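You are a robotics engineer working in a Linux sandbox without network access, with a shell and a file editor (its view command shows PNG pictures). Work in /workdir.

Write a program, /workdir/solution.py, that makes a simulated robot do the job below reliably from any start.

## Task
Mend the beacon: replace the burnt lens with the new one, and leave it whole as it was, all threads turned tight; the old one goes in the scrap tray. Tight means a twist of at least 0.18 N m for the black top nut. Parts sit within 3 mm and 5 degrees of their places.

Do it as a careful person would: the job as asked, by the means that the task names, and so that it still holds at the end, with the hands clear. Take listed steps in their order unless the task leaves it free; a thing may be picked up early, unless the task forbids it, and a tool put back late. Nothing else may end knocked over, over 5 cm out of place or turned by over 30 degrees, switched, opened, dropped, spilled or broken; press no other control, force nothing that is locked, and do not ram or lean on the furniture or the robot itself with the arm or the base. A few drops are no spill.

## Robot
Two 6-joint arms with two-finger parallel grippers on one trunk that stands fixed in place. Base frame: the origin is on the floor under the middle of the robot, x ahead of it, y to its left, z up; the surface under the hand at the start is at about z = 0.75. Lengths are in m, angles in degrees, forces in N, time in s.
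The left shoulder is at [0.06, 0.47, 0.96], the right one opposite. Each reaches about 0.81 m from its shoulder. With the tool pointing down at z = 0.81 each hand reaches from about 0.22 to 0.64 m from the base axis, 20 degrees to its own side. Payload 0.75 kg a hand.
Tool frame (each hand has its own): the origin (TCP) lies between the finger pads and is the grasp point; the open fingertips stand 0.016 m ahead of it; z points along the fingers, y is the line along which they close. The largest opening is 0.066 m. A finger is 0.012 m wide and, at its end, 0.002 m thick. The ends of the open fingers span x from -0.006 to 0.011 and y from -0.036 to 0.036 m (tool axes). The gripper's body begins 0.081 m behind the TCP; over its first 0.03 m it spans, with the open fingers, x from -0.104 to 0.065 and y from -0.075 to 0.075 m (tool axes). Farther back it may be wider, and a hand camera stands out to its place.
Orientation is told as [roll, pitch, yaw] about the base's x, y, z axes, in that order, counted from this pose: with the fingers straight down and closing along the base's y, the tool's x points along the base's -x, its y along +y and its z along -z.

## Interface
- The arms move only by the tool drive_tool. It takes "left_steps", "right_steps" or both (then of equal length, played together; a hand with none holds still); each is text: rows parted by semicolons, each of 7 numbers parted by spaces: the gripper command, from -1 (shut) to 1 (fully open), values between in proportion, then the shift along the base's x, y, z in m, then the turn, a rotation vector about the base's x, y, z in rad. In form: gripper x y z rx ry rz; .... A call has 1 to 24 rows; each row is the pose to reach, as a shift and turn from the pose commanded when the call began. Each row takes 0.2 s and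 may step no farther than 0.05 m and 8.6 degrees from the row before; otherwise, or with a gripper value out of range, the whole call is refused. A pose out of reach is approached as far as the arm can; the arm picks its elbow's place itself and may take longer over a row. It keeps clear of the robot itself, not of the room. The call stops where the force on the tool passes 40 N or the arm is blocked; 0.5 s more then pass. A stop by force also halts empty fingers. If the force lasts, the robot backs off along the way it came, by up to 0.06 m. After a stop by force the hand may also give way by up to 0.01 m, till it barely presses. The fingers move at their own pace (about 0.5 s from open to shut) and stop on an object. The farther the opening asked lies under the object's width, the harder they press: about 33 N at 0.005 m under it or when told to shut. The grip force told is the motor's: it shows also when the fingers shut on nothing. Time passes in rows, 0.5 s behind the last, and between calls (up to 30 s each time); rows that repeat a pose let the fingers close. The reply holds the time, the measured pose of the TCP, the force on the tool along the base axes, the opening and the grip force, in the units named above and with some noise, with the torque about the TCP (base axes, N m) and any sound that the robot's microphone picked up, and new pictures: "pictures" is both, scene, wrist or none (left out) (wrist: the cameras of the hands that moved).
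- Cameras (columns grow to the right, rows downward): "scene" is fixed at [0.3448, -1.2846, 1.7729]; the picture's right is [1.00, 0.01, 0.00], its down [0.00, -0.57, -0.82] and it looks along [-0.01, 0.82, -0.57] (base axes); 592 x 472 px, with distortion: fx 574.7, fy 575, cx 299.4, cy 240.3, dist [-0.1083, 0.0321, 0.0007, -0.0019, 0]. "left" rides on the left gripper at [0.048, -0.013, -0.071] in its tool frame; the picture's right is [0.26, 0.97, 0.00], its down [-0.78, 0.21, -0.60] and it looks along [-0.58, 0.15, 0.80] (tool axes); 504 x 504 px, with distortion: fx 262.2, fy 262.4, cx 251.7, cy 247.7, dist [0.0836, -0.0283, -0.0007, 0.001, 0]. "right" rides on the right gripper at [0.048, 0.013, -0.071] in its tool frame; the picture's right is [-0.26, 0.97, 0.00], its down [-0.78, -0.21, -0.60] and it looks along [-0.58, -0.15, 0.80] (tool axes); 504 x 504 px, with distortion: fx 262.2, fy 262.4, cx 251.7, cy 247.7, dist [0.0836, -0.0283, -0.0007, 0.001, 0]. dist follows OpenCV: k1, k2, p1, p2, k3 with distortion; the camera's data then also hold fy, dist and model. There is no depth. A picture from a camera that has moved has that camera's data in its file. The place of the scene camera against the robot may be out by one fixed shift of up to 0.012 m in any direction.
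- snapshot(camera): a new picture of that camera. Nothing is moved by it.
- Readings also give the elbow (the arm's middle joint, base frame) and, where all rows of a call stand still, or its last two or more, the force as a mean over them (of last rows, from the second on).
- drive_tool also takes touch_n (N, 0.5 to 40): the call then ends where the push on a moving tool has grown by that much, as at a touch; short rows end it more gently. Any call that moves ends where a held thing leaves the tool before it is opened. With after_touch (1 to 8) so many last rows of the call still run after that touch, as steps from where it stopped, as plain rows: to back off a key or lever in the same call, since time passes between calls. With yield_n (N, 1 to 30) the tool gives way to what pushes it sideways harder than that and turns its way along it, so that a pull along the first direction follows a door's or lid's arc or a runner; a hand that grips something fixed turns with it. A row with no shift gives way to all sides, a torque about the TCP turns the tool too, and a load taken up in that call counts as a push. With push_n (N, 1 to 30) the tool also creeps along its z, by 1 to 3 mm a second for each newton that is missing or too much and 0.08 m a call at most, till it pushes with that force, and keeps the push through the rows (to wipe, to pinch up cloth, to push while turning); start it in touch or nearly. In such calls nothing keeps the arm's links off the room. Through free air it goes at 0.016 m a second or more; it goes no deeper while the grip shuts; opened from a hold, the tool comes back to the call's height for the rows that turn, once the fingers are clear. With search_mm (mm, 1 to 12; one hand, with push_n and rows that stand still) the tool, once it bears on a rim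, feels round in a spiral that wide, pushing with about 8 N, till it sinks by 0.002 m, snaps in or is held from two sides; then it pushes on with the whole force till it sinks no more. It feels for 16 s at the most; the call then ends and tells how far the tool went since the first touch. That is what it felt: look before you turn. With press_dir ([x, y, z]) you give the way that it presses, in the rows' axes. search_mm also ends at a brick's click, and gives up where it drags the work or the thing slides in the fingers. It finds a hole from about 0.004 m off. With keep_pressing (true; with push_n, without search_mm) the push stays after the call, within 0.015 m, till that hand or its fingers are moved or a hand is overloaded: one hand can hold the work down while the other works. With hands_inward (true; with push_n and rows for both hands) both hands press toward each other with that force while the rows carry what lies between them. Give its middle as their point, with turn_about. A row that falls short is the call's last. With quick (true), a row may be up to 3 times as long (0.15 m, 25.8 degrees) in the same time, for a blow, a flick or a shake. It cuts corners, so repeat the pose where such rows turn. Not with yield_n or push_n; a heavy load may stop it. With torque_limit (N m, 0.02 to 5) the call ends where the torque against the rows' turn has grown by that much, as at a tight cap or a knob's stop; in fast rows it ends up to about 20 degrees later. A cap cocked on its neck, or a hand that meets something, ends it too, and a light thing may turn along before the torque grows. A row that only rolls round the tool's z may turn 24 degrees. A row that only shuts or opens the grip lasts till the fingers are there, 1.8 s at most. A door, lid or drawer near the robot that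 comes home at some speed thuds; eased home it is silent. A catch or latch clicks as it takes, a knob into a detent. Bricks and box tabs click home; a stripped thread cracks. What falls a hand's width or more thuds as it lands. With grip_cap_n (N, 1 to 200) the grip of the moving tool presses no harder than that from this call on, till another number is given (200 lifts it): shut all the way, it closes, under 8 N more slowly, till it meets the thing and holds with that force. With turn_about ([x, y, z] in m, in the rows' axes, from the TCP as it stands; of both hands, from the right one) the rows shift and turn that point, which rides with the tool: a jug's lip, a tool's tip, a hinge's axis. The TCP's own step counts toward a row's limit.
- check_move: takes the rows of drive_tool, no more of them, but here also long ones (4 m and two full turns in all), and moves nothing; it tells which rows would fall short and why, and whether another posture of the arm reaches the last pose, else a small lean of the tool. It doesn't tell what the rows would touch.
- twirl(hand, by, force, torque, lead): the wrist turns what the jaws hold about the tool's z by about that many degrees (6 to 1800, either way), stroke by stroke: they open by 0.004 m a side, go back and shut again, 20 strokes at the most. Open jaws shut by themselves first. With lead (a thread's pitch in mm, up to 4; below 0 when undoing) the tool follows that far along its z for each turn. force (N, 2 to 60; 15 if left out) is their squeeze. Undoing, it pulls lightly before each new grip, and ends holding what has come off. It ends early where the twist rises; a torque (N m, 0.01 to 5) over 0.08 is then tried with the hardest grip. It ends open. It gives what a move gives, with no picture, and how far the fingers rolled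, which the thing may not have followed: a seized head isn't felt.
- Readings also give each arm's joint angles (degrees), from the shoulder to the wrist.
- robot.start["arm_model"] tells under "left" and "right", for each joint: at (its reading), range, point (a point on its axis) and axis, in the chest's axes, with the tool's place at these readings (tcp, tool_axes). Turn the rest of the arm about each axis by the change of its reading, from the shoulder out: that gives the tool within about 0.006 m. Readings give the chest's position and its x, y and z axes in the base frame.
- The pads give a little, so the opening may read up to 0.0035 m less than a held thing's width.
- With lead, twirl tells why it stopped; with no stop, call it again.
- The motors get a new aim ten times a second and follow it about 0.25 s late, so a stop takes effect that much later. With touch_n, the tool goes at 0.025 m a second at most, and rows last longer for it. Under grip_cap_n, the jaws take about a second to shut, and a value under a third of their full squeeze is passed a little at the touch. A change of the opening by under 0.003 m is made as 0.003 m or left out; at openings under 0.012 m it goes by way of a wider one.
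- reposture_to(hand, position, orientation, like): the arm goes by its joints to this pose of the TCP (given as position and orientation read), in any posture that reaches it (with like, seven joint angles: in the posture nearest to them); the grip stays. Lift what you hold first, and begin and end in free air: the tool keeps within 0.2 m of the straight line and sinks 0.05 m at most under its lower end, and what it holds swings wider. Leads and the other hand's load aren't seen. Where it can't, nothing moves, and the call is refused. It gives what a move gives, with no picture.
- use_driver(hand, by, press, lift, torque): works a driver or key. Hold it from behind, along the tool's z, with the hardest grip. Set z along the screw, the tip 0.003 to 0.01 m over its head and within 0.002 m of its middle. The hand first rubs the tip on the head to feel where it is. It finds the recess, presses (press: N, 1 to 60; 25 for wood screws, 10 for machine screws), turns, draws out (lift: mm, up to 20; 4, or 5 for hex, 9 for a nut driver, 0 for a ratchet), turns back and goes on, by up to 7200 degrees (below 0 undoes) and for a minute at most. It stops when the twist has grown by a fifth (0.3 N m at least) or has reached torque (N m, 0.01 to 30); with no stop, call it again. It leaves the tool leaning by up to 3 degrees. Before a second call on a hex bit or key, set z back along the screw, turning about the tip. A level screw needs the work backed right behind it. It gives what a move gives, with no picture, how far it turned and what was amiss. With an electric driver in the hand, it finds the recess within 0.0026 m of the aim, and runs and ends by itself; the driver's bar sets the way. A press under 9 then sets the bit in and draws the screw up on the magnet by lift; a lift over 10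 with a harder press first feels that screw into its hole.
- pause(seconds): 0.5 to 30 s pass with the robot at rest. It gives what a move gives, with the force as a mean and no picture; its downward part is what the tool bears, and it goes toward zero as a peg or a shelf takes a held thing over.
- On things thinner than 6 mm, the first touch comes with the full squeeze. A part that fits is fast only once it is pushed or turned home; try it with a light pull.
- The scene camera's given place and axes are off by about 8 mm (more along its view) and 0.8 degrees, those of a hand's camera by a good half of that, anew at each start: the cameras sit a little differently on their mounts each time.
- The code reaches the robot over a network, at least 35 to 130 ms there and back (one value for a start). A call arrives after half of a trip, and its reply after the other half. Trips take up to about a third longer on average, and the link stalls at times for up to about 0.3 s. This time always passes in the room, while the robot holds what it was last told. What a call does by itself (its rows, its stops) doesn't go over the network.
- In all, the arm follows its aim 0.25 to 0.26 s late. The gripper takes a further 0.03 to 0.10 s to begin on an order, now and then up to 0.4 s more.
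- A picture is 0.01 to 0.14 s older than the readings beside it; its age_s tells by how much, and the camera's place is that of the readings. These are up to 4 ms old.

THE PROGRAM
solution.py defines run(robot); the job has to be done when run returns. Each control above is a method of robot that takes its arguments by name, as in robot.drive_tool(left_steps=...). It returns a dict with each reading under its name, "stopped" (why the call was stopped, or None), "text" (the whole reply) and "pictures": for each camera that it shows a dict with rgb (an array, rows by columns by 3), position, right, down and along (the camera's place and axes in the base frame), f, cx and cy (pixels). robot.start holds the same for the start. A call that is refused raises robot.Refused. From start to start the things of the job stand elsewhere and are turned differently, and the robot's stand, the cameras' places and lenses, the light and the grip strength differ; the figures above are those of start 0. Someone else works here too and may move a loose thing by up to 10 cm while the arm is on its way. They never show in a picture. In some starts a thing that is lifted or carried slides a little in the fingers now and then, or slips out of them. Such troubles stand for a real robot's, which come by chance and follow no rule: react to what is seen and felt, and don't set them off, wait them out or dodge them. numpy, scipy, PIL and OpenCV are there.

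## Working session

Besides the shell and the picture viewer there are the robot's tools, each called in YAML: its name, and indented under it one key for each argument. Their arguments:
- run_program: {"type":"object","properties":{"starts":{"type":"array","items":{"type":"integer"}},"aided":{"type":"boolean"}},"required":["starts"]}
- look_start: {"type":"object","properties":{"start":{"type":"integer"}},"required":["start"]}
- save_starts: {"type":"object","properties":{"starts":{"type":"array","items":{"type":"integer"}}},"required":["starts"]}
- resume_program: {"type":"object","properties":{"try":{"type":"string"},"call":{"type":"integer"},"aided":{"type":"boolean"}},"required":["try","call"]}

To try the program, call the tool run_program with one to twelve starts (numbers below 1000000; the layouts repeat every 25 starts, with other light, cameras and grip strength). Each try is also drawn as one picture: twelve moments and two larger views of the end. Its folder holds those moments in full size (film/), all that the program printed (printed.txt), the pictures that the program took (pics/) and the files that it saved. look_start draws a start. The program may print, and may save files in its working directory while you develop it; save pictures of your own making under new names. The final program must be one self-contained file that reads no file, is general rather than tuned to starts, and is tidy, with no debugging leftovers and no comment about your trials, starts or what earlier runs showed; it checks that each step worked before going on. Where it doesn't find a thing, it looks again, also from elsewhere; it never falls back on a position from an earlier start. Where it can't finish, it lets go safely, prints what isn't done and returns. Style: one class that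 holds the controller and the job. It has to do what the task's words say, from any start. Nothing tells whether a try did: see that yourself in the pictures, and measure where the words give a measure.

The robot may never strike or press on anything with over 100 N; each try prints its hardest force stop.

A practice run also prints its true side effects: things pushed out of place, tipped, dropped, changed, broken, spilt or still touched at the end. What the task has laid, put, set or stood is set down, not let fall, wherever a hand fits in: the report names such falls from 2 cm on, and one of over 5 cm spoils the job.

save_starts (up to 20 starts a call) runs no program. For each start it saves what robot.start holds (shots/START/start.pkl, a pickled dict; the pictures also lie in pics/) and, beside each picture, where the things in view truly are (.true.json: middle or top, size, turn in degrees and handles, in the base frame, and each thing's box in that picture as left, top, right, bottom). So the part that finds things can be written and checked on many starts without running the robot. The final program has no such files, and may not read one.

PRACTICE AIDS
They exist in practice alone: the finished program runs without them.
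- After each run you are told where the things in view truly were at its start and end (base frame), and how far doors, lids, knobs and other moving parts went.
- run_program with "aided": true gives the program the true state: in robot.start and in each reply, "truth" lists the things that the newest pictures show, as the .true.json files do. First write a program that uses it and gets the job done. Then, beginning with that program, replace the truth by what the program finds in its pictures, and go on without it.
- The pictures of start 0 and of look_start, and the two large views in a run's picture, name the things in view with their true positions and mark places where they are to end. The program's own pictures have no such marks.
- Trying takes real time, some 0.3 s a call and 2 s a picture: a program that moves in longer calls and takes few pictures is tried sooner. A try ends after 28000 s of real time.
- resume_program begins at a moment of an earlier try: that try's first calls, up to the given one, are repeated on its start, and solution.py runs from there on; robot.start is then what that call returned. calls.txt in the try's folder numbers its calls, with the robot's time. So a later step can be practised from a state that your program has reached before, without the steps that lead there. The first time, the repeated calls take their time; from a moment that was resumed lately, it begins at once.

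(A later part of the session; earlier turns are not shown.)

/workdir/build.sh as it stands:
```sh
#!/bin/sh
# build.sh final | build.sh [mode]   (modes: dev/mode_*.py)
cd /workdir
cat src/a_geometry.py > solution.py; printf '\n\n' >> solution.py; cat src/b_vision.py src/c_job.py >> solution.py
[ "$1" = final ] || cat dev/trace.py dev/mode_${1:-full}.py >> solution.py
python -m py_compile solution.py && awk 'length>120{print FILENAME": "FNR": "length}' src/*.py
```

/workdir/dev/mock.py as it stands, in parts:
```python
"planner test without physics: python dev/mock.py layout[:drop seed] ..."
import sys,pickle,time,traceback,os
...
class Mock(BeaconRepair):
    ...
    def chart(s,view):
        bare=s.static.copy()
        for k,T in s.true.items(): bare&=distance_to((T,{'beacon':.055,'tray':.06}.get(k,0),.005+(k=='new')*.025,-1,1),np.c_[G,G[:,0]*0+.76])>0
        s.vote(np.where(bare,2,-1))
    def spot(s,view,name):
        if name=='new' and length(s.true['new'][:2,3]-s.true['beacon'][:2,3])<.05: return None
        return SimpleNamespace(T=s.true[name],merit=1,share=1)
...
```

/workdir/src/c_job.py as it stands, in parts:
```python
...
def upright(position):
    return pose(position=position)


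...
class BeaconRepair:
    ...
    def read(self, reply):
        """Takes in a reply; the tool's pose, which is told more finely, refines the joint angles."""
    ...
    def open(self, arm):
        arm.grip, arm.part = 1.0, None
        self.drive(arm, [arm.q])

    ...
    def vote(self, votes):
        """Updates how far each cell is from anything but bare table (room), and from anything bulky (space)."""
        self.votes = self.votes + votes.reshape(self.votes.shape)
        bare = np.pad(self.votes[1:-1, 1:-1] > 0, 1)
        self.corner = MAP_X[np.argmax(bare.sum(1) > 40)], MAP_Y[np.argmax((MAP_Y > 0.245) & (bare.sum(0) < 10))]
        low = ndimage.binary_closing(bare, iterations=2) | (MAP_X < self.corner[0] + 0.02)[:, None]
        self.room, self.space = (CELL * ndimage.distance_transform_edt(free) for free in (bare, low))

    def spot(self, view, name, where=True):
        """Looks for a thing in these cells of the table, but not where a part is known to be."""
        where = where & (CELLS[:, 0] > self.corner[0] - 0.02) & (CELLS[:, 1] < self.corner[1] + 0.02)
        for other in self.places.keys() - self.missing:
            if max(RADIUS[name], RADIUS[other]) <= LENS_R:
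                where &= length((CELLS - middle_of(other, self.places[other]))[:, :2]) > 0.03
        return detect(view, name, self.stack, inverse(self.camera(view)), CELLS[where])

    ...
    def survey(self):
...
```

```bash
cd /workdir; sed -n 481,1000p src/c_job.py; cat dev/trace.py
```

```text
    def shows(self, view, place, radius, colour):
        """Whether the ground in a circle around place has this colour, as far as it is in sight."""
        pixels = to_pixels(view, apply(inverse(self.camera(view)) @ place, np.vstack([radius * ring(36), [0, 0, 0]])))
        seen = in_sight(view, pixels)
        return (seen & ~marked(view.masks[colour], pixels)).sum() <= 0.2 * seen.sum()

    def sight_beacon(self, view):
        to_camera = inverse(self.camera(view))
        seen = measure(view, "beacon", self.stack, to_camera @ self.beacon(), 6)
        if seen.score < 0.7 or "beacon" in self.missing:
            seen = detect(view, "beacon", self.stack, to_camera, CELLS) or seen
        return seen.score > 0.6 and self.learn(view, seen)

    def learn(self, view, seen):
        """Refines the arm's errors and the beacon's place by a fit of the beacon, unless that makes no sense."""
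        def miss(state):
            return gap(inverse(self.camera(view, state) @ seen.T) @ self.beacon(state) @ quarters, np.eye(4))

        arm, turned = view.arm, inverse(self.beacon()) @ self.camera(view) @ seen.T
        quarters = pose(yawed(np.round(np.arctan2(turned[1, 0], turned[0, 0]) * 2 / np.pi) * np.pi / 2))
        noise = 4 * seen.covariance + np.diag([3e-4] * 3 + [2e-3] * 3) ** 2
        drift = np.zeros(22)
        drift[arm.errors] = np.r_[0.0007 + 0.002 * abs(view.q - arm.sighted), [2e-4] * 3]
        for slid, twisted in ((0.001, 0.02), (0.05, 0.5)):
            drift[18:] = slid, slid, 0, twisted
            state, covariance = self.state, self.covariance + np.diag(drift ** 2)
            for _ in range(3):
                y, H = jacobian(miss, state)
                y, weight = y + H @ (self.state - state), np.linalg.inv(H @ covariance @ H.T + noise)
                gain = covariance @ H.T @ weight
                state = self.state - gain @ y
            if y @ weight @ y < 40:
                self.state, self.covariance, arm.sighted = state, covariance - gain @ H @ covariance, view.q
                return True
        return False

    def chart(self, view):
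        """Notes where the table shows bare. Shiny walls mirror the wood, so it has to show past the air above, too."""
        to_camera = inverse(self.camera(view))
        cover(view, apply(to_camera @ self.beacon(), hull_of(LENS_R, ROD_TOP + 0.01)))
        points = apply(to_camera, CELLS[:, None] + np.outer([0, 0.04], UP))
        pixels = to_pixels(view, points)
        seen, wood = in_sight(view, pixels).all(1) & (length(points[:, 0]) < 0.65), marked(view.masks[WOOD], pixels)
        self.vote(seen * np.select([wood.all(1), wood[:, 0]], [2, -0.5], -1))
        dish = self.spot(view, "dish")
        if dish and dish.merit > 0.6:
            self.dish = self.locate(view, "dish", dish, upright(TABLE * UP))

    def vote(self, votes):
        """Updates how far each cell is from anything but bare table (room), and from anything bulky (space)."""
        self.votes = self.votes + votes.reshape(self.votes.shape)
        bare = np.pad(self.votes[1:-1, 1:-1] > 0, 1)
        self.corner = MAP_X[np.argmax(bare.sum(1) > 40)], MAP_Y[np.argmax((MAP_Y > 0.245) & (bare.sum(0) < 10))]
        low = ndimage.binary_closing(bare, iterations=2) | (MAP_X < self.corner[0] + 0.02)[:, None]
        self.room, self.space = (CELL * ndimage.distance_transform_edt(free) for free in (bare, low))

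    def spot(self, view, name, where=True):
        """Looks for a thing in these cells of the table, but not where a part is known to be."""
        where = where & (CELLS[:, 0] > self.corner[0] - 0.02) & (CELLS[:, 1] < self.corner[1] + 0.02)
        for other in self.places.keys() - self.missing:
            if max(RADIUS[name], RADIUS[other]) <= LENS_R:
                where &= length((CELLS - middle_of(other, self.places[other]))[:, :2]) > 0.03
        return detect(view, name, self.stack, inverse(self.camera(view)), CELLS[where])

    def lose(self, name, hint):
        self.missing.add(name)
        if name == "beacon":
            self.state[18:20] = hint[:2]
        else:
            self.places[name] = upright([*hint[:2], TABLE])

    def find_beacon(self, views=()):
        """Finds the beacon and studies it with both hands, which calibrates them. Returns the views taken."""
        hint = np.r_[self.state[18:20], TABLE + 0.07]
        self.covariance[18:], self.covariance[:, 18:] = 0, 0
        self.covariance[18:, 18:] = np.diag([0.3, 0.3, 0.02, 1.0]) ** 2
        require(any(map(self.sight_beacon, itertools.chain(views, self.search(hint)))), "the beacon isn't to be seen")
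        views = []
        for arm in sorted(self.arms, key=lambda arm: arm.resting):
            for swing, lean in ((0, 0.4), (0.7 * arm.side, 0.1), (-0.7 * arm.side, 0.25)):
                views.append(self.view_of(arm, self.state[18:21] + 0.07 * UP, swing, lean))
                self.sight_beacon(views[-1])
        perch = HEIGHT["new"] - PLATE_LOW
        foot = TABLE + perch * (self.state[20] > TABLE + perch / 2)
        gain = self.covariance[20] / (self.covariance[20, 20] + 0.0005 ** 2)
        self.state = self.state + gain * (foot - self.state[20])
        self.covariance = self.covariance - np.outer(gain, self.covariance[20])
        self.missing.discard("beacon")
        return views

    def find(self, name):
        hint = self.places[name][:3, 3]
        if name != "tray" and "nut" not in self.stack and length(hint[:2] - self.state[18:20]) < 0.05:
            view = self.view_of(self.nearest_arms(hint)[0], self.state[18:21] + 0.1 * UP)
            if self.sight_beacon(view) and self.is_on_rod(view, name, 0.008):
                self.stack.append(name)
                self.missing.remove(name)
                del self.places[name]
                return
        where = np.ones(len(CELLS), bool)
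        for view in self.search(hint):
            self.chart(view)
            found = self.spot(view, name, where)
            if found:
                middle = middle_of(name, self.locate(view, name, found, self.places[name]))
                place = self.study(name, middle)
                if place is not None:
                    self.places[name] = place
                    self.missing.remove(name)
                    return
                where &= length((CELLS - middle)[:, :2]) > 0.03
        raise RuntimeError(f"the {TITLE[name]} isn't to be seen")

    def survey(self):
        views = []
        for arm in self.arms:
            views.append(self.look(arm))
            self.anchor(arm)
            self.move(arm, shifted(self.tool(arm), [min(0.0, 0.25 - self.tool(arm)[0, 3]), 0, 0]), 0.035)
        for arm in self.arms:
            arm.resting = False
            self.rest(arm)
        for arm in self.arms:
            views.append(self.look(arm))
            self.travel(arm, pose(tool_rotation(-0.1 * arm.side), [0.30, 0.12 * arm.side, 1.08]))
            views.append(self.look(arm))
        self.state[18:21] = 0.4, 0.05, TABLE
        views += self.find_beacon(views[::-1])
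        for view in views:
            self.chart(view)
        for name in ("tray", "new"):
            finds = [(found, view) for view in views if (found := self.spot(view, name))]
            if finds:
                found, view = max(finds, key=lambda pair: pair[0].merit * pair[0].share - length(pair[0].T[:3, 3]))
                self.lose(name, self.locate(view, name, found, self.places[name])[:3, 3])
        self.surveyed = True

    def face_beacon(self, arm, T):
        """Looks at the beacon with the tool turned as in T."""
        self.travel(arm, self.facing_beacon(T))
        view = self.look(arm)
        if not self.sight_beacon(view):
            self.missing.add("beacon")
            raise RuntimeError("the beacon isn't where it was")
        return view

    # ---- moving parts

    def shift(self, name, to_tray=False, park=False):
        """Takes a part to the rod or the tray, by way of the table if it is to wait or no one grip serves both ends."""
        origin = self.on_rod(self.seat(name)) if name in self.stack else self.places[name]
        origins = np.array([origin, flipped(name, origin)][:1 + (name != "nut" and abs(origin[2, 2]) < 0.7)])
        goal = self.tray_floor() if to_tray else self.on_rod(self.seat(name))
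        spots, detour = self.parking(name, origin[:3, 3], goal[:3, 3])
        leans = LEANS if origin[2, 2] > 0.9 else np.r_[LEANS, RIGHTING_LEANS]
        options = [(arm, holding(name, lean)) for arm in self.arms for lean in leans]
        takes = [self.grips(arm, origins, held) for arm, held in options]
        put = np.array([self.grips(arm, goal[None], held)[1].min() for arm, held in options])
        stop = np.array([self.grips(arm, spots, held)[1].min(1) for arm, held in options])
        relay = np.full(len(options), np.inf)
        for _ in range(3):
            onward = detour + 2 + (stop + np.minimum(put, relay)[:, None]).min(0)
            relay = (stop + onward).min(1)
        costs = np.array([put + BARRED * park, relay]) + [cost.min() for _, cost in takes]
        if costs.min() >= BARRED:
            if name in self.places:
                self.lose(name, origin[:3, 3])
            raise RuntimeError(f"no grip serves to move the {TITLE[name]}")
        park, best = cheapest(costs)
        arm, (T, cost) = options[best][0], takes[best]
        self.pick(arm, name, origins[cheapest(cost)[0]], T[cheapest(cost)])
        if park:
            self.set_down(arm, spots, onward, WOOD)
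        elif to_tray:
            self.set_down(arm, goal[None], np.zeros(1), RED)
        else:
            self.thread(arm)

    def tray_floor(self):
        return upright([*self.places["tray"][:2, 3], TABLE + TRAY_FLOOR])

    def in_tray(self, name):
        return abs(apply(inverse(self.places["tray"]), middle_of(name, self.places[name]))[:2]).max() < 0.04

    def pick(self, arm, name, place, T):
        held, stacked = inverse(T) @ place, name in self.stack
        if stacked:
            self.face_beacon(arm, T)
            place = self.on_rod(self.seat(name))
        self.travel(arm, place @ inverse(held) @ upright(-HOVER * UP))
        if not stacked:
            expected, place = place, self.confirm(self.look(arm), name, place, 30)
            if place is None:
                self.lose(name, expected[:3, 3])
                raise RuntimeError(f"the {TITLE[name]} isn't where it was")
            self.places[name] = place
            place = place if place[:3, 2] @ expected[:3, 2] > 0 else flipped(name, place)
            place = pose(aligned(expected, place[:3, 2]), place[:3, 3])
            self.move(arm, place @ inverse(held) @ upright(-0.035 * UP))
        try:
            self.close_in(arm, place @ inverse(held))
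            require(self.shut(arm, name, 25), f"the fingers missed the {TITLE[name]}")
        except RuntimeError:
            self.failed_grips.append(self.tool(arm))
            self.let_go(arm)
            self.lose("beacon" if stacked else name, place[:3, 3])
            raise
        arm.held = inverse(self.tool(arm)) @ place
        if stacked:
            self.stack.pop()
        else:
            del self.places[name]
        arm.part, self.checked, self.cocked = name, False, False
        self.rise(arm, 0.015, 0.006)
        if stacked and name == "nut" and arm.push < -9 and self.unscrewed < THREAD_TURNS + 3:
            self.rise(arm, place[2, 3] - self.load(arm)[2, 3], 0.004)
            self.stack.append(name)
            self.unscrewed, arm.part = THREAD_TURNS - 1, None
            raise RuntimeError("the nut isn't free yet")
        self.lift_clear(arm)

    def close_in(self, arm, goal):
        self.reach(arm, goal, 0.008, touch_n=15)
        self.aim(arm, PAD, apply(goal, PAD))

    def lift_clear(self, arm):
        load = self.load(arm)
        height = self.state[20] + CLEAR if self.at_rod(load) else max(TABLE + HOVER, load[2, 3] + 0.02)
        if height > load[2, 3]:
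            require(not self.rise(arm, height - load[2, 3], 0.01), f"the {TITLE[arm.part]} is caught")
        self.look(arm)

    def bearing(self, arm, place, above):
        """The tool's pose that has the load over this place, with its axis as there."""
        return pose(aligned(self.load(arm), place[:3, 2]), place[:3, 3] + above * UP) @ inverse(arm.held)

    def set_down(self, arm, places, costs, ground):
        name, (T, cost) = arm.part, self.grips(arm, shifted(places, 0.01 * UP), arm.held)
        best = cheapest(cost + costs[:, None])
        require(cost[best] < BARRED, f"the {TITLE[name]} can't be set down as it is held")
        place = places[best[0]]
        self.travel(arm, shifted(T[best], (HOVER - 0.01) * UP))
        spot = upright([*middle_of(name, place)[:2], TABLE])
        free = self.shows(self.look(arm), spot, 0.042 if ground == RED else 0.034, ground)
        if free:
            self.move(arm, self.bearing(arm, place, 0.035))
            self.move(arm, self.bearing(arm, place, 0.008), 0.008, touch_n=10)
            free = abs(self.lower(arm, place[2, 3])) < 0.008
        if not free:
            if ground == RED:
                self.lose("tray", place[:3, 3])
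            self.vote(-100 * (length(CELLS - spot[:3, 3]) < 0.03))
            raise RuntimeError(f"the place for the {TITLE[name]} isn't as it was")
        self.places[name] = settled(name, self.load(arm))
        self.let_go(arm)
        seen = self.confirm(self.look(arm), name, self.places[name], 16)
        if seen is None:
            self.lose(name, place[:3, 3])
        else:
            self.places[name] = seen

    def let_go(self, arm):
        arm.part = None
        self.anchor(arm)
        self.open(arm)
        back = self.tool(arm) @ upright(-HOVER * UP)
        if self.joints_for(arm, back)[2] > 0.25:
            self.move(arm, back, 0.012)

    def thread(self, arm):
        """Sets the load on the rod and slides it down to its seat."""
        name, seat = arm.part, self.seat(arm.part)
        T, cost = self.grips(arm, self.on_rod(seat)[None], arm.held)
        require(cost.min() < BARRED, f"the {TITLE[name]} can't be put on as it is held")
        self.face_beacon(arm, T[cheapest(cost)])
        self.travel(arm, self.bearing(arm, self.on_rod(0), CLEAR))
        self.reach(arm, self.bearing(arm, self.on_rod(0), ROD_TOP + 0.007), 0.005)
        self.sight_beacon(self.look(arm))
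        self.aim(arm, arm.held[:3, 3], self.state[18:21])
        entered = self.state[20] + ROD_TOP - 0.0023
        self.rise(arm, entered - 0.007 - self.load(arm)[2, 3], 0.003, touch_n=4)
        if self.load(arm)[2, 3] > entered:
            self.drive(arm, [arm.q] * 2, push_n=6, search_mm=4, press_dir=[0, 0, -1])
            require(self.load(arm)[2, 3] < entered, f"the {TITLE[name]} didn't go onto the rod")
        floor = self.state[20] + seat
        if self.load(arm)[2, 3] > floor + 0.008:
            self.rise(arm, floor + 0.006 - self.load(arm)[2, 3], 0.008, touch_n=12)
        require(self.lower(arm, floor) < 0.005, f"the {TITLE[name]} didn't slide home")
< truncated lines 290-334 >
...lan_strokes(self):
        """The arm, the hold and the headings of the longest strokes that can be made about the rod."""
        nut, options = self.on_rod(self.seat("nut")), []
        for arm, lean in itertools.product(self.arms, np.radians([0, 7, 12, 20])):
            swings, azimuth = np.radians(np.arange(0, 136, 9)), self.azimuth(arm, nut[:3, 3])
            T = nut @ pose(yawed(azimuth + np.outer(swings, [-1, 1]))) @ inverse(holding("nut", lean))
            cost = np.maximum.accumulate(self.rate(arm, T).max(1)) + 10 / (swings + 1e-3) + 8 * lean + (lean > 0)
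            options.append((cost.min(), arm, holding("nut", lean), azimuth, swings[cost.argmin()]))
        cost, arm, held, azimuth, swing = min(options, key=lambda option: option[0])
        require(cost < BARRED, "no hand can turn the nut")
        if not self.sight_beacon(self.view_of(arm, nut[:3, 3] - 0.08 * UP, lean=0.1, distance=0.24)):
            self.missing.add("beacon")
            raise RuntimeError("the beacon isn't where it was")
        self.travel(arm, self.on_rod(self.seat("nut")) @ pose(yawed(azimuth)) @ inverse(held))
        return SimpleNamespace(arm=arm, held=held, middle=pose(yawed(azimuth)), swing=swing)

    def swing_of(self, stroke):
        T = inverse(stroke.middle) @ self.tool(stroke.arm) @ stroke.held
        return np.arctan2(T[1, 0], T[0, 0])

    def wind(self, stroke, swing, **options):
        """Turns the hand about the rod to this swing, counterclockwise from above. Tells why it stopped, if it did."""
        arm, before, rod = stroke.arm, self.swing_of(stroke), self.on_rod(0)
        plumb = stroke.held[2, 2] < -0.999
        angles = np.linspace(0, swing - before, int(abs(swing - before) / (0.36 if plumb else 0.11)) + 2)[1:]
        if plumb:
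            track = arm.q - np.outer(angles, np.eye(6)[5])
        else:
            track = self.joints_for(arm, rod @ pose(yawed(angles)) @ inverse(rod) @ self.tool(arm))
        stopped = self.drive(arm, track, **options)
        self.unscrewed += (arm.grip < 0) * (self.swing_of(stroke) - before) / (2 * np.pi)
        return stopped

    def regrip(self, stroke, swing, force):
        arm = stroke.arm
        if arm.grip < 0:
            self.open(arm)
        require(not self.wind(stroke, swing), "the hand met something")
        self.sight_beacon(self.look(arm))
        nut = self.on_rod(self.seat("nut")) @ stroke.middle @ pose(yawed(self.swing_of(stroke)))
        if length(gap(nut @ inverse(stroke.held), self.tool(arm))[:3]) > 0.002:
            self.reach(arm, nut @ inverse(stroke.held), 0.005)
        self.aim(arm, apply(stroke.held, GRIP_HEIGHT["nut"] * UP), nut[:3, 3])
        if not self.shut(arm, "nut", force):
            self.missing.add("beacon")
            raise RuntimeError("the fingers missed the nut")

    def unscrew(self):
        stroke = self.plan_strokes()
        while self.unscrewed < THREAD_TURNS + 0.4:
            self.regrip(stroke, -stroke.swing, 200)
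            left = 2 * np.pi * (THREAD_TURNS + 0.45 - self.unscrewed)
            require(not self.wind(stroke, min(stroke.swing, left - stroke.swing)), "the nut didn't turn")
        self.let_go(stroke.arm)

    def tighten(self):
        """Runs the nut down with a grip that slips before the beacon turns, then draws it tight by small steps."""
        stroke, drags, snug = self.plan_strokes(), [], False
        arm, self.unscrewed = stroke.arm, min(self.unscrewed, THREAD_TURNS)
        while not self.tight:
            if self.unscrewed < -2.5:
                self.unscrewed = THREAD_TURNS
                raise RuntimeError("the nut doesn't draw tight")
            self.regrip(stroke, min(0.4, stroke.swing) if snug else stroke.swing, 200 if snug else 18)
            drag = np.median(drags) if drags else 0.07
            if snug:
                twists = []
                while len(twists) < 2 or len(twists) < 6 and np.mean(twists[-2:]) < 0.28:
                    self.wind(stroke, self.swing_of(stroke) - 0.09)
                    twists.append(arm.twist - drag)
                self.tight, snug = np.mean(twists[-2:]) > 0.24, False
            elif self.unscrewed > THREAD_TURNS - 0.5:
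                self.wind(stroke, -stroke.swing, push_n=3, press_dir=[0, 0, -1])
            else:
                snug = bool(self.wind(stroke, -stroke.swing, torque_limit=0.2)) or arm.twist > drag + 0.15
                drags += [arm.twist] * (not snug)
        self.let_go(arm)
        if self.unscrewed > 1.5:
            self.tight, self.cocked = False, True
            raise RuntimeError("the nut jams before it is down")
        self.unscrewed = 0.0

    # ---- the job

    def looks_whole(self, swing):
        view = self.view_of(self.nearest_arms(self.state[18:21])[0], self.state[18:21] + 0.09 * UP, swing, 0.45)
        return (self.sight_beacon(view) and self.is_on_rod(view, "nut", 0.005)
                and likeness(view, "beacon", MENDED, (inverse(self.camera(view)) @ self.beacon())[None])[0] > 0.5)

    def check(self):
        """Looks the finished work over."""
        require(any(map(self.looks_whole, (0, 0.7, -0.7, 1.4))), "the beacon doesn't look whole")
        floor = self.tray_floor()[:3, 3]
        view = self.view_of(self.nearest_arms(floor)[0], floor)
        for name in ("tray", "burnt"):
            seen = self.confirm(view, name, self.places[name], 10)
            if seen is None:
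                self.lose(name, floor)
            else:
                self.places[name] = seen
        self.checked = True

    def step(self):
        """Does what is next, going by how things stand; False once nothing is left."""
        holder = next((arm for arm in self.arms if arm.part), None)
        sound = self.stack == MENDED[:len(self.stack)] and not self.cocked
        if not self.surveyed:
            self.survey()
        elif holder:
            self.lift_clear(holder)
            self.set_down(holder, *self.parking(holder.part, self.load(holder)[:3, 3], self.state[18:21]), WOOD)
        elif "beacon" in self.missing:
            self.find_beacon()
        elif "new" in self.missing and self.state[20] > TABLE + 0.015:
            self.home = self.state[18:20].copy() if self.home is None else self.home
            self.lose("new", self.home)
            self.carry_beacon(*self.berths())
        elif self.missing:
            self.find(min(self.missing))
        elif self.home is not None and length(self.places["new"][:2, 3] - self.home) < 0.11:
            self.shift("new", park=True)
        elif self.home is not None and length(self.state[18:20] - self.home) > 0.015:
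            self.carry_beacon(np.array([[*self.home, TABLE]]), np.zeros(1))
        elif self.home is not None:
            self.home = None
        elif not sound and self.stack[-1] == "nut" and self.unscrewed < THREAD_TURNS + 0.4:
            self.unscrew()
        elif not sound:
            self.shift(self.stack[-1], to_tray=self.stack[-1] == "burnt", park=self.stack[-1] != "burnt")
        elif not self.in_tray("burnt"):
            self.shift("burnt", to_tray=True)
        elif self.stack != MENDED:
            self.shift(MENDED[len(self.stack)])
        elif not self.tight:
            self.tighten()
        elif not self.checked:
            self.check()
        else:
            return False
        return True

    def recover(self):
        for arm in self.arms:
            self.anchor(arm)
            if arm.grip < 0 and not arm.part:
                self.open(arm)

    def leave(self):
        for arm in self.arms:
            if arm.part:
                self.lower(arm, TABLE)
                self.let_go(arm)
        for arm in self.arms:
            self.rest(arm)

    def undone(self):
        burnt_away = "burnt" in self.places and not self.missing & {"burnt", "tray"} and self.in_tray("burnt")
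        tasks = (("the burnt lens isn't in the scrap tray", burnt_away), ("the new lens isn't in", "new" in self.stack),
                 ("the beacon isn't whole", len(self.stack) == len(MENDED)), ("the nut isn't drawn tight", self.tight),
                 ("the work isn't checked", self.checked))
        return [task for task, done in tasks if not done]

    def attempt(self, action):
        try:
            return action()
        except (RuntimeError, np.linalg.LinAlgError, self.robot.Refused) as trouble:
            print(f"Trouble: {trouble}.")
            self.troubles[str(trouble)] += 1
            if action != self.recover:
                self.attempt(self.recover)
            return True

    def run(self):
        for _ in range(100):
            if max(self.troubles.values(), default=0) > 5 or not self.attempt(self.step):
                break
        self.attempt(self.leave)
        print("Not done: " + "; ".join(self.undone()) + "." if self.undone() else "The beacon is mended.")


HAND_SPHERES = hand_spheres()


def run(robot):
    BeaconRepair(robot).run()


# ======== development harness
import pickle, os, sys, traceback, time as _time
np.set_printoptions(suppress=True, precision=1, linewidth=220, floatmode='fixed')
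LOG = open('dev.txt', 'w')
TN = {'beacon': 'beacon base', 'new': 'new lens', 'red': 'red lens', 'burnt': 'burnt lens', 'sounder': 'white sounder', 'nut': 'black top nut', 'tray': 'scrap tray', 'green': 'green lens'}
class Rec:
    def __init__(s, robot): s.r = robot; s.start = robot.start; s.Refused = robot.Refused; s.n = 0; s.t = 0; s.truth = {}; s.depth = 0; s.calls = []
    def __getattr__(s, name):
        if name.startswith('__'): raise AttributeError(name)
        def f(**k):
            s.n += 1
            o = getattr(s.r, name)(**k); s.t = o.get('t', s.t); s.calls.append((name, k, {a: b for a, b in o.items() if a != 'pictures'}))
            for t in o.get('truth', []): s.truth[t['name']] = t
            extra = [l for l in o['text'].split('\n') if not l.startswith(('left', 'right', 'chest', 't:', 'taken', 'truth'))]
            if extra: log('   >', {a: b for a, b in k.items() if 'steps' not in a and a not in ('position', 'orientation', 'like')}, ' '.join(extra)[:260])
            return o
        return f
def log(*a): print('%4d %5.0f' % (REC.n, REC.t), ' ' * REC.depth, *a, file=LOG, flush=True)
def mm(x): return np.asarray(x) * ([1e3] * 3 + [57.3] * 3)[:len(x)]
def overlay(view, k=2):
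    im = cv2.resize((255 * (view.image.clip(0, 255) / 255.) ** .75).astype(np.uint8), None, fx=k, fy=k, interpolation=cv2.INTER_CUBIC)
    for f in getattr(view, 'fits', []):
        if f is None or not hasattr(f, 'edges'): continue
        for a, g in zip(to_pixels(view, apply(f.T, f.edges[:, :3])), f.good):
            cv2.circle(im, tuple(np.round((a + .5) * k - .5).astype(int)), 1, (0, 255, 255) if g else (255, 0, 255), -1)
    os.makedirs('ov', exist_ok=True); cv2.imwrite(f'ov/{view.n}.jpg', im[..., ::-1], [1, 80])
_measure, _detect, _make_view, INDET = measure, detect, make_view, []
def make_view(p):
    v = _make_view(p); v.n = REC.n; v.fits = []; return v
def measure(view, name, *a, **k):
    f = _measure(view, name, *a, **k)
    if not INDET:
        view.fits.append(f); overlay(view); log('. pic', view.n, name, 'score %.2f share %.2f like %.2f' % (f.score, f.share, likeness(view, name, a[0], f.T[None])[0]), 'moved', mm(gap(inverse(a[1]) @ f.T, np.eye(4))))
    return f
def detect(view, name, *a, **k):
    INDET.append(1); f = _detect(view, name, *a, **k); INDET.pop()
    if f: view.fits.append(f); overlay(view); log('. pic', view.n, 'detect', name, 'merit %.2f score %.2f' % (f.merit, f.score), mm(middle_of(name, inverse(a[1]) @ f.T)), 'tilt %.0f' % np.degrees(np.arccos((inverse(a[1]) @ f.T)[2, 2].clip(-1, 1))))
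    return f
def short(x):
    if isinstance(x, SimpleNamespace): return getattr(x, 'hand', '') or ('pic%d' % x.n if hasattr(x, 'n') else '')
    if isinstance(x, np.ndarray):
        if x.shape == (4, 4): return '%s h%.0f l%.0f' % (mm(x[:3, 3]).round().astype(int), np.degrees(np.arctan2(-x[0, 1], x[1, 1])), np.degrees(np.arccos(abs(x[2, 2]).clip(0, 1))))
        return str(mm(x)) if x.shape == (3,) else '[]'
    if isinstance(x, (list, tuple)): return '[..]'
    return '%.4f' % x if isinstance(x, float) else str(x)
def armstate(j, a):
    s = 'tcp-B %s w %.1f Fz %.1f M %.2f' % (mm(j.tool(a)[:3, 3] - j.state[18:21]), a.width * 1e3, a.push, a.twist)
    if a.part: s += ' foot-B %s tilt %s' % (mm(j.load(a)[:3, 3] - j.state[18:21]), np.degrees(j.load(a)[:2, 2]))
    return s
def trace(name, before=False, after=None):
    f = getattr(BeaconRepair, name)
    def g(j, *a, **k):
        head = '%s(%s)' % (name, ', '.join([short(x) for x in a] + ['%s=%s' % (p, short(q)) for p, q in k.items()]))
        if before: log(head)
        REC.depth += before; t0 = _time.process_time()
        try: r = f(j, *a, **k)
        except Exception as e:
            if not getattr(e, 'shown', 0): log('!!!', name, repr(e), '' if type(e) is RuntimeError else traceback.format_exc()); e.shown = 1
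            raise
        finally: REC.depth -= before
        if after: log(name + ' ends' if before else head, '->', short(r), after(j, a, r))
        return r
    setattr(BeaconRepair, name, g)
def err_beacon(j, a, r):
    t = REC.truth.get('beacon base')
    return 'B %s yaw %.1f' % (mm(j.state[18:21]), np.degrees(j.state[21])) + (' true %s %s tilt %s' % (mm(np.array(t['centre']) - .083 * UP), t['yaw'], t['tilt']) if t else '')
def places(j, a, r): return ' '.join('%s%s %s true %s' % (n, '?' * (n in j.missing), mm(middle_of(n, p)), mm(REC.truth.get(TN[n], {}).get('centre', [0, 0, 0]))) for n, p in j.places.items())
arm0 = lambda j, a, r: armstate(j, a[0])
for n in 'shift pick thread carry_beacon unscrew tighten check find_beacon recover leave face_beacon'.split(): trace(n, True)
for n in 'survey find set_down'.split(): trace(n, True, places)
trace('learn', False, err_beacon)
for n in 'lower aim shut rise'.split(): trace(n, False, arm0)
trace('reach', False, lambda j, a, r: 'miss %s' % mm(gap(a[1], j.tool(a[0]))))
trace('travel', False, lambda j, a, r: 'miss %s' % mm(gap(a[1], j.tool(a[0]))))
trace('wind', False, lambda j, a, r: 'turns %.2f ' % j.unscrewed + armstate(j, a[0].arm))
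trace('plan_strokes', False, lambda j, a, r: '%s swing %.0f lean %.0f' % (r.arm.hand, np.degrees(r.swing), np.degrees(np.arccos(-r.held[2, 2]))))
for n in 'shows is_on_rod'.split(): trace(n, False, lambda j, a, r: '')
trace('study_nut', True, lambda j, a, r: 'axis %s true %s' % (None if r is None else 100 * r[:3, 2], REC.truth.get(TN['nut'])))
def run(robot):
    global REC
    REC = Rec(robot); j = BeaconRepair(REC)
    try: MODE(j)
    except Exception: log(traceback.format_exc()); print('CRASH')
    finally:
        pickle.dump(REC.calls, open('calls.pkl', 'wb')); pickle.dump({k: v for k, v in j.__dict__.items() if k != 'robot'}, open('job.pkl', 'wb'))
        log('END mishaps', dict(j.troubles), 'corner', mm(j.corner), j.undone(), 'cpu %.0f' % _time.process_time())
```

```bash
cd /workdir; sed -n 768,816p src/c_job.py
python3 - <<'E'
p='dev/mock.py'; s=open(p).read()
s=s.replace("""        s.vote(np.where(bare,2,-1))
""","""        s.vote(np.where(bare,2,-1)); s.dish=upright([*DISH[s.n],.75])
""")
s=s.replace("def spot(s,view,name):\n","def spot(s,view,name,where=True):\n")
open(p,'w').write(s)
E
time python3 dev/mock.py $(seq 0 24)
```

```text
            self.rise(arm, floor + 0.006 - self.load(arm)[2, 3], 0.008, touch_n=12)
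        require(self.lower(arm, floor) < 0.005, f"the {TITLE[name]} didn't slide home")
        self.stack.append(name)
        self.let_go(arm)

    def carry_beacon(self, targets, costs):
        """Lifts the whole beacon by its sounder and stands it on the table at the best of these places.

        Far out, the shoulder can hold this weight but not draw it in, so there the way has to keep its distance.
        """
        origin, options = self.state[18:21], []
        for arm, lean in itertools.product(self.arms, LEANS[:3]):
            T, cost = self.grips(arm, self.on_rod(0)[None], holding("beacon", lean))
            ways = (targets - origin)[:, None]
            cost = cost + self.rate(arm, shifted(T, ways)) + self.rate(arm, shifted(T, ways + 0.06 * UP)) + 6 * lean
            here, there = (length((point - arm.shoulder)[..., :2]) for point in (origin, targets))
            drawn = (np.maximum(here, there) > LADEN_REACH) * np.minimum(((there - here) / 0.003) ** 2, 40)
            cost += 10 * length(ways) + (2 * costs + drawn)[:, None]
            options.append((cost.min(), arm, T[0, cheapest(cost)[1]], targets[cheapest(cost)[0]]))
        cost, arm, T, target = min(options, key=lambda option: option[0])
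        require(cost < BARRED, "no grip serves to move the beacon")
        held = inverse(T) @ self.on_rod(0)
        self.face_beacon(arm, T)
        self.travel(arm, self.on_rod(0) @ inverse(held) @ upright(-0.04 * UP))
        self.close_in(arm, self.on_rod(0) @ inverse(held))
        require(self.shut(arm, "beacon", 200), "the fingers missed the beacon")
        arm.part, arm.held = "beacon", inverse(self.tool(arm)) @ self.beacon()
        try:
            for place in (target, origin):
                start, way = self.tool(arm), (place - self.load(arm)[:3, 3]) * [1, 1, 0]
                for shift in (0.03 * UP, way + 0.03 * UP):
                    require(not self.move(arm, shifted(start, shift), 0.005), "the beacon met something")
                if self.lower(arm, TABLE) < 0.008:
                    break
        except RuntimeError:
            if arm.part:
                self.lower(arm, TABLE)
            raise
        finally:
            if arm.part:
                self.lose("beacon", self.load(arm)[:3, 3])
                self.state[20] = self.load(arm)[2, 3]
                self.let_go(arm)

    # ---- the nut

    def plan_strokes(self):
        """The arm, the hold and the headings of the longest strokes that can be made about the rod."""
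        nut, options = self.on_rod(self.seat("nut")), []
0 ok picks 8 rows 1669 cpu 12 {} ['strokes r 72 l20', 'strokes r 72 l20'] {}
1 ok picks 9 rows 2378 cpu 19 {} ['strokes l 135 l0', 'strokes l 135 l0'] {}
2 ok picks 8 rows 1566 cpu 12 {} ['strokes l 135 l0', 'strokes l 135 l0'] {}
3 ok picks 8 rows 1557 cpu 13 {} ['strokes l 135 l0', 'strokes l 135 l0'] {}
4 ok picks 8 rows 1594 cpu 12 {} ['strokes l 135 l0', 'strokes l 135 l0'] {}
5 ok picks 8 rows 1586 cpu 11 {} ['strokes l 72 l7', 'strokes l 72 l7'] {}
6 ok picks 8 rows 1587 cpu 13 {'drives': 6} ['strokes r 135 l0', 'strokes r 135 l0'] {}
7 ok picks 9 rows 1682 cpu 12 {} ['strokes r 72 l12', 'strokes r 72 l20'] {}
8 ok picks 8 rows 1506 cpu 12 {} ['strokes r 135 l0', 'strokes r 135 l0'] {}
9 ok picks 8 rows 1636 cpu 12 {} ['strokes l 135 l0', 'strokes l 135 l0'] {}
10 ok picks 9 rows 2262 cpu 17 {} ['strokes l 135 l0', 'strokes l 135 l0'] {}
11 ok picks 8 rows 1544 cpu 12 {} ['strokes l 135 l0', 'strokes l 135 l0'] {}
13 ok picks 8 rows 1570 cpu 12 {} ['strokes l 135 l0', 'strokes l 135 l0'] {}
12 ok picks 9 rows 2335 cpu 14 {} ['strokes l 135 l0', 'strokes l 135 l0'] {}
15 ok picks 8 rows 1586 cpu 9 {} ['strokes l 135 l0', 'strokes l 135 l0'] {}
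14 ok picks 9 rows 1826 cpu 13 {'dish': -6} ['strokes l 135 l0', 'strokes l 135 l0'] {}
16 ok picks 8 rows 1552 cpu 8 {} ['strokes r 135 l0', 'strokes r 135 l0'] {}
17 ok picks 8 rows 1573 cpu 9 {'drives': 10} ['strokes r 135 l0', 'strokes r 135 l0'] {}
18 ok picks 10 rows 1946 cpu 14 {'post': 5} ['strokes l 135 l0', 'strokes l 135 l0'] {}
19 ok picks 9 rows 1655 cpu 11 {} ['strokes l 135 l0', 'strokes l 135 l0'] {}
21 ok picks 8 rows 1658 cpu 8 {} ['strokes l 135 l0', 'strokes l 135 l0'] {}
20 ok picks 8 rows 1673 cpu 12 {} ['strokes l 135 l0', 'strokes l 135 l0'] {}
22 ok picks 8 rows 1662 cpu 11 {'post': -17, 'hook': 8} ['strokes l 135 l0', 'strokes l 135 l0'] {}
23 ok picks 9 rows 1678 cpu 11 {} ['strokes l 135 l0', 'strokes l 135 l0'] {}
24 ok picks 8 rows 1533 cpu 9 {} ['strokes l 135 l0', 'strokes l 135 l0'] {}
real	2m31.688s
user	4m11.997s
sys	0m41.002s
```

```bash
cd /workdir; V=1 python3 dev/mock.py 22 14 1 18 15 10
```

```text
22 ok picks 8 rows 1662 cpu 13 {'post': -17, 'hook': 8} ['strokes l 135 l0', 'strokes l 135 l0'] {}
14 ok picks 9 rows 1826 cpu 14 {'dish': -6} ['strokes l 135 l0', 'strokes l 135 l0'] {}
    ~post-17#58(355,289 h0 l1) strokes l 135 l0 nut:l(267,67 h-67 l0) >(390,30 h-45 l0) sounder:l(267,65 h-67 l0) >(270,228 h-67 l0) red:l(267,65 h-67 l0) >(391,110 h0 l0) burnt:r(267,67 h67 l10) >(258,-130 h90 l10) new:l(303,146 h71 l14) >(271,66 h0 l15) red:l(392,110 h0 l0) >(267,65 h-67 l0) sounder:l(270,228 h-67 l0) >(267,65 h-67 l0) nut:l(390,30 h-44 l0) >(266,66 h-67 l0) strokes l 135 l0
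1 ok picks 9 rows 2378 cpu 13 {} ['strokes l 135 l0', 'strokes l 135 l0'] {}
    strokes l 135 l0 nut:l(287,132 h-45 l0) >(410,50 h-45 l0) sounder:l(288,130 h-45 l0) >(351,248 h-45 l0) red:l(290,128 h-45 l14) >(234,250 h0 l15) burnt:l(287,131 h-45 l10) >(286,-61 h-67 l9) new:l(626,112 h4 l49) ~dish-6#68(625,112 h4 l49) ~dish-5#68(626,112 h4 l49) >(412,-44 h-112 l50) new:l(409,-49 h-45 l19) >(286,133 h-67 l20) red:l(234,250 h0 l15) >(290,128 h-45 l15) sounder:l(351,248 h-45 l0) >(288,130 h-45 l0) nut:l(410,50 h-45 l0) >(287,131 h-45 l0) strokes l 135 l0
18 ok picks 10 rows 1946 cpu 14 {'post': 5} ['strokes l 135 l0', 'strokes l 135 l0'] {}
    >(469,-50 h44 l20) new:r(357,44 h66 l10) >(330,-89 h45 l10) >(357,35 h45 l10) strokes l 135 l0 nut:l(357,35 h-45 l0) >(430,150 h-45 l0) sounder:l(358,33 h-45 l0) >(351,169 h-22 l0) red:r(357,35 h67 l10) >(450,-49 h44 l10) burnt:r(357,35 h67 l10) >(354,-246 h22 l10) new:l(329,-89 h-44 l19) >(356,35 h-45 l19) red:r(450,-49 h44 l10) >(357,35 h67 l9) sounder:l(351,169 h-22 l0) >(358,33 h-45 l0) nut:l(430,150 h-45 l0) >(356,35 h-45 l0) strokes l 135 l0
15 ok picks 8 rows 1586 cpu 9 {} ['strokes l 135 l0', 'strokes l 135 l0'] {}
    strokes l 135 l0 nut:l(382,96 h-67 l0) >(310,-29 h-67 l0) sounder:l(382,94 h-67 l0) >(291,228 h-45 l0) red:l(382,94 h-67 l0) >(331,309 h-22 l0) burnt:l(382,94 h-67 l0) >(252,70 h0 l0) burnt:r(253,66 h-45 l14) >(326,-169 h44 l15) new:l(500,261 h133 l40) >(253,153 h-135 l49) new:l(250,148 h-90 l0) >(382,94 h-67 l0) red:l(331,309 h-22 l0) >(382,94 h-67 l0) sounder:l(291,228 h-45 l0) >(382,94 h-67 l0) nut:l(310,-29 h-67 l0) >(381,96 h-67 l0) strokes l 135 l0
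10 ok picks 9 rows 2262 cpu 13 {} ['strokes l 135 l0', 'strokes l 135 l0'] {}
    >(291,268 h-45 l0) new:l(352,167 h-36 l0) >(270,48 h-67 l0) >(349,155 h-45 l0) strokes l 135 l0 nut:l(348,156 h-45 l0) >(370,30 h-45 l0) sounder:l(349,155 h-45 l0) >(351,289 h-22 l0) red:l(349,155 h-45 l0) >(451,68 h-45 l0) burnt:l(347,158 h-67 l19) >(356,-107 h-67 l20) new:l(270,48 h-67 l0) >(349,155 h-45 l0) red:l(451,68 h-45 l0) >(349,155 h-45 l0) sounder:l(351,289 h-22 l0) >(349,155 h-45 l0) nut:l(370,30 h-45 l0) >(348,156 h-45 l0) strokes l 135 l0
    strokes l 135 l0 nut:l(395,240 h-45 l0) >(510,190 h-22 l0) sounder:l(396,238 h-45 l0) >(491,329 h-22 l0) red:l(395,239 h-45 l10) >(510,109 h-45 l9) burnt:l(396,238 h-45 l0) >(398,36 h-45 l0) new:l(604,181 h-134 l21) >(392,234 h-112 l30) red:l(510,109 h-22 l10) >(395,239 h-45 l9) sounder:l(491,329 h-22 l0) >(396,238 h-45 l0) nut:l(510,190 h-22 l0) >(395,240 h-45 l0) strokes l 135 l0
```

```bash
cd /workdir; cat > /tmp/m1.py <<'E'
import sys; sys.argv=['x']
exec(open('/workdir/dev/mock.py').read().split("if __name__")[0])
for n in (22,0,18):
    j=Mock(n,0); 
    with contextlib.redirect_stdout(io.StringIO()): j.survey()
    print(n,DISH[n]*1e3,np.array(j.corner)*1e3,j.log, j.obs['post'][0][:2,3]*1e3, {k:v[:3,3]*1e3 for k,v in j.true.items()})
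E
python3 /tmp/m1.py; grep END runs/024*/dev.txt
```

```text
22 [490. 185.] [155. 310.] ['~post-17#58(355,289 h0 l1)'] [446. 361.] {'beacon': array([267.,  67., 750.]), 'new': array([302., 142., 750.]), 'tray': array([ 258., -131.,  750.])}
0 [640. 235.] [300. 360.] [] [596. 411.] {'beacon': array([427.,  -8., 750.]), 'new': array([496., 155., 750.]), 'tray': array([ 437., -159.,  750.])}
18 [490. 285.] [155. 410.] [] [446. 461.] {'beacon': array([382.,  96., 750.]), 'new': array([497., 265., 789.]), 'tray': array([ 323., -173.,  750.])}
runs/024_start0/dev.txt: 722  1237  END mishaps {"the red lens didn't slide home": 1, 'there is no clear way for the hand': 2, "the sounder can't be set down as it is held": 1} corner [300.0 355.0] [] cpu 33
runs/024_start1/dev.txt: 246   585  END mishaps {"the new lens isn't to be seen": 6} corner [250.0 270.0] ["the burnt lens isn't in the scrap tray", "the new lens isn't in", "the nut isn't drawn tight", "the work isn't checked"] cpu 51
runs/024_start10/dev.txt: 508   817  END mishaps {"the beacon doesn't look whole": 4} corner [205.0 350.0] [] cpu 43
runs/024_start12/dev.txt: 516   841  END mishaps {} corner [205.0 400.0] [] cpu 43
runs/024_start14/dev.txt: 417   663  END mishaps {} corner [190.0 310.0] [] cpu 26
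runs/024_start15/dev.txt: 277   443  END mishaps {"the hand didn't get to its place": 5, 'the fingers missed the new lens': 2, 'no grip serves to move the new lens': 6} corner [295.0 405.0] ["the new lens isn't in", "the beacon isn't whole", "the nut isn't drawn tight", "the work isn't checked"] cpu 28
runs/024_start18/dev.txt: 471   720  END mishaps {'the red lens slipped out of the fingers': 1} corner [180.0 405.0] [] cpu 28
runs/024_start22/dev.txt: 465   785  END mishaps {"the new lens isn't where it was": 1, "the new lens isn't to be seen": 1} corner [190.0 305.0] [] cpu 32
runs/024_start23/dev.txt: 151   244  END mishaps {"the nut can't be set down as it is held": 6} corner [300.0 405.0] ["the burnt lens isn't in the scrap tray", "the new lens isn't in", "the beacon isn't whole", "the nut isn't drawn tight", "the work isn't checked"] cpu 15
runs/024_start3/dev.txt: 272   457  END mishaps {'the sounder slipped out of the fingers': 1, 'no grip serves to move the sounder': 6} corner [250.0 350.0] ["the beacon isn't whole", "the nut isn't drawn tight", "the work isn't checked"] cpu 28
runs/024_start5/dev.txt: 615  1018  END mishaps {"the hand didn't get to its place": 1} corner [300.0 355.0] [] cpu 26
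runs/024_start7/dev.txt: 598  1049  END mishaps {} corner [295.0 275.0] [] cpu 25
```

View /workdir/start0/pics/000_scene.png

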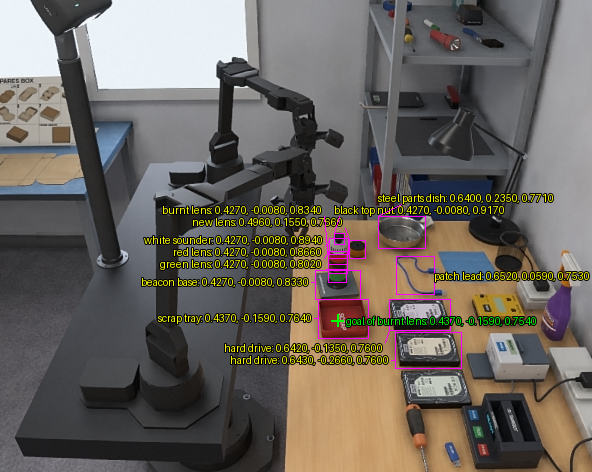

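```bash
cd /workdir; grep -n "pick(" runs/024_start14/dev.txt; ./build.sh
```

```text
117: 116   203   pick(left, nut, [292 136 912] h-0 l0, [292 136 937] h-45 l0)
139: 136   234   pick(left, sounder, [292 137 882] h-0 l0, [294 135 905] h-45 l0)
161: 158   264   pick(left, red, [292 136 850] h-0 l0, [295 133 878] h-45 l15)
183: 177   296   pick(left, burnt, [292 137 818] h-0 l0, [292 137 847] h-45 l10)
205: 196   326   pick(left, new, [646 121 747] h-1 l0, [640 121 774] h-1 l50)
226: 221   370   pick(left, new, [433 -37 750] h-112 l0, [432 -36 779] h-44 l20)
253: 250   417   pick(left, red, [229 251 750] h44 l0, [233 251 778] h-1 l15)
280: 276   456   pick(left, sounder, [370 250 750] h-23 l0, [372 249 773] h-45 l0)
308: 303   492   pick(left, nut, [407  52 748] h-0 l0, [407  52 773] h-45 l0)
```

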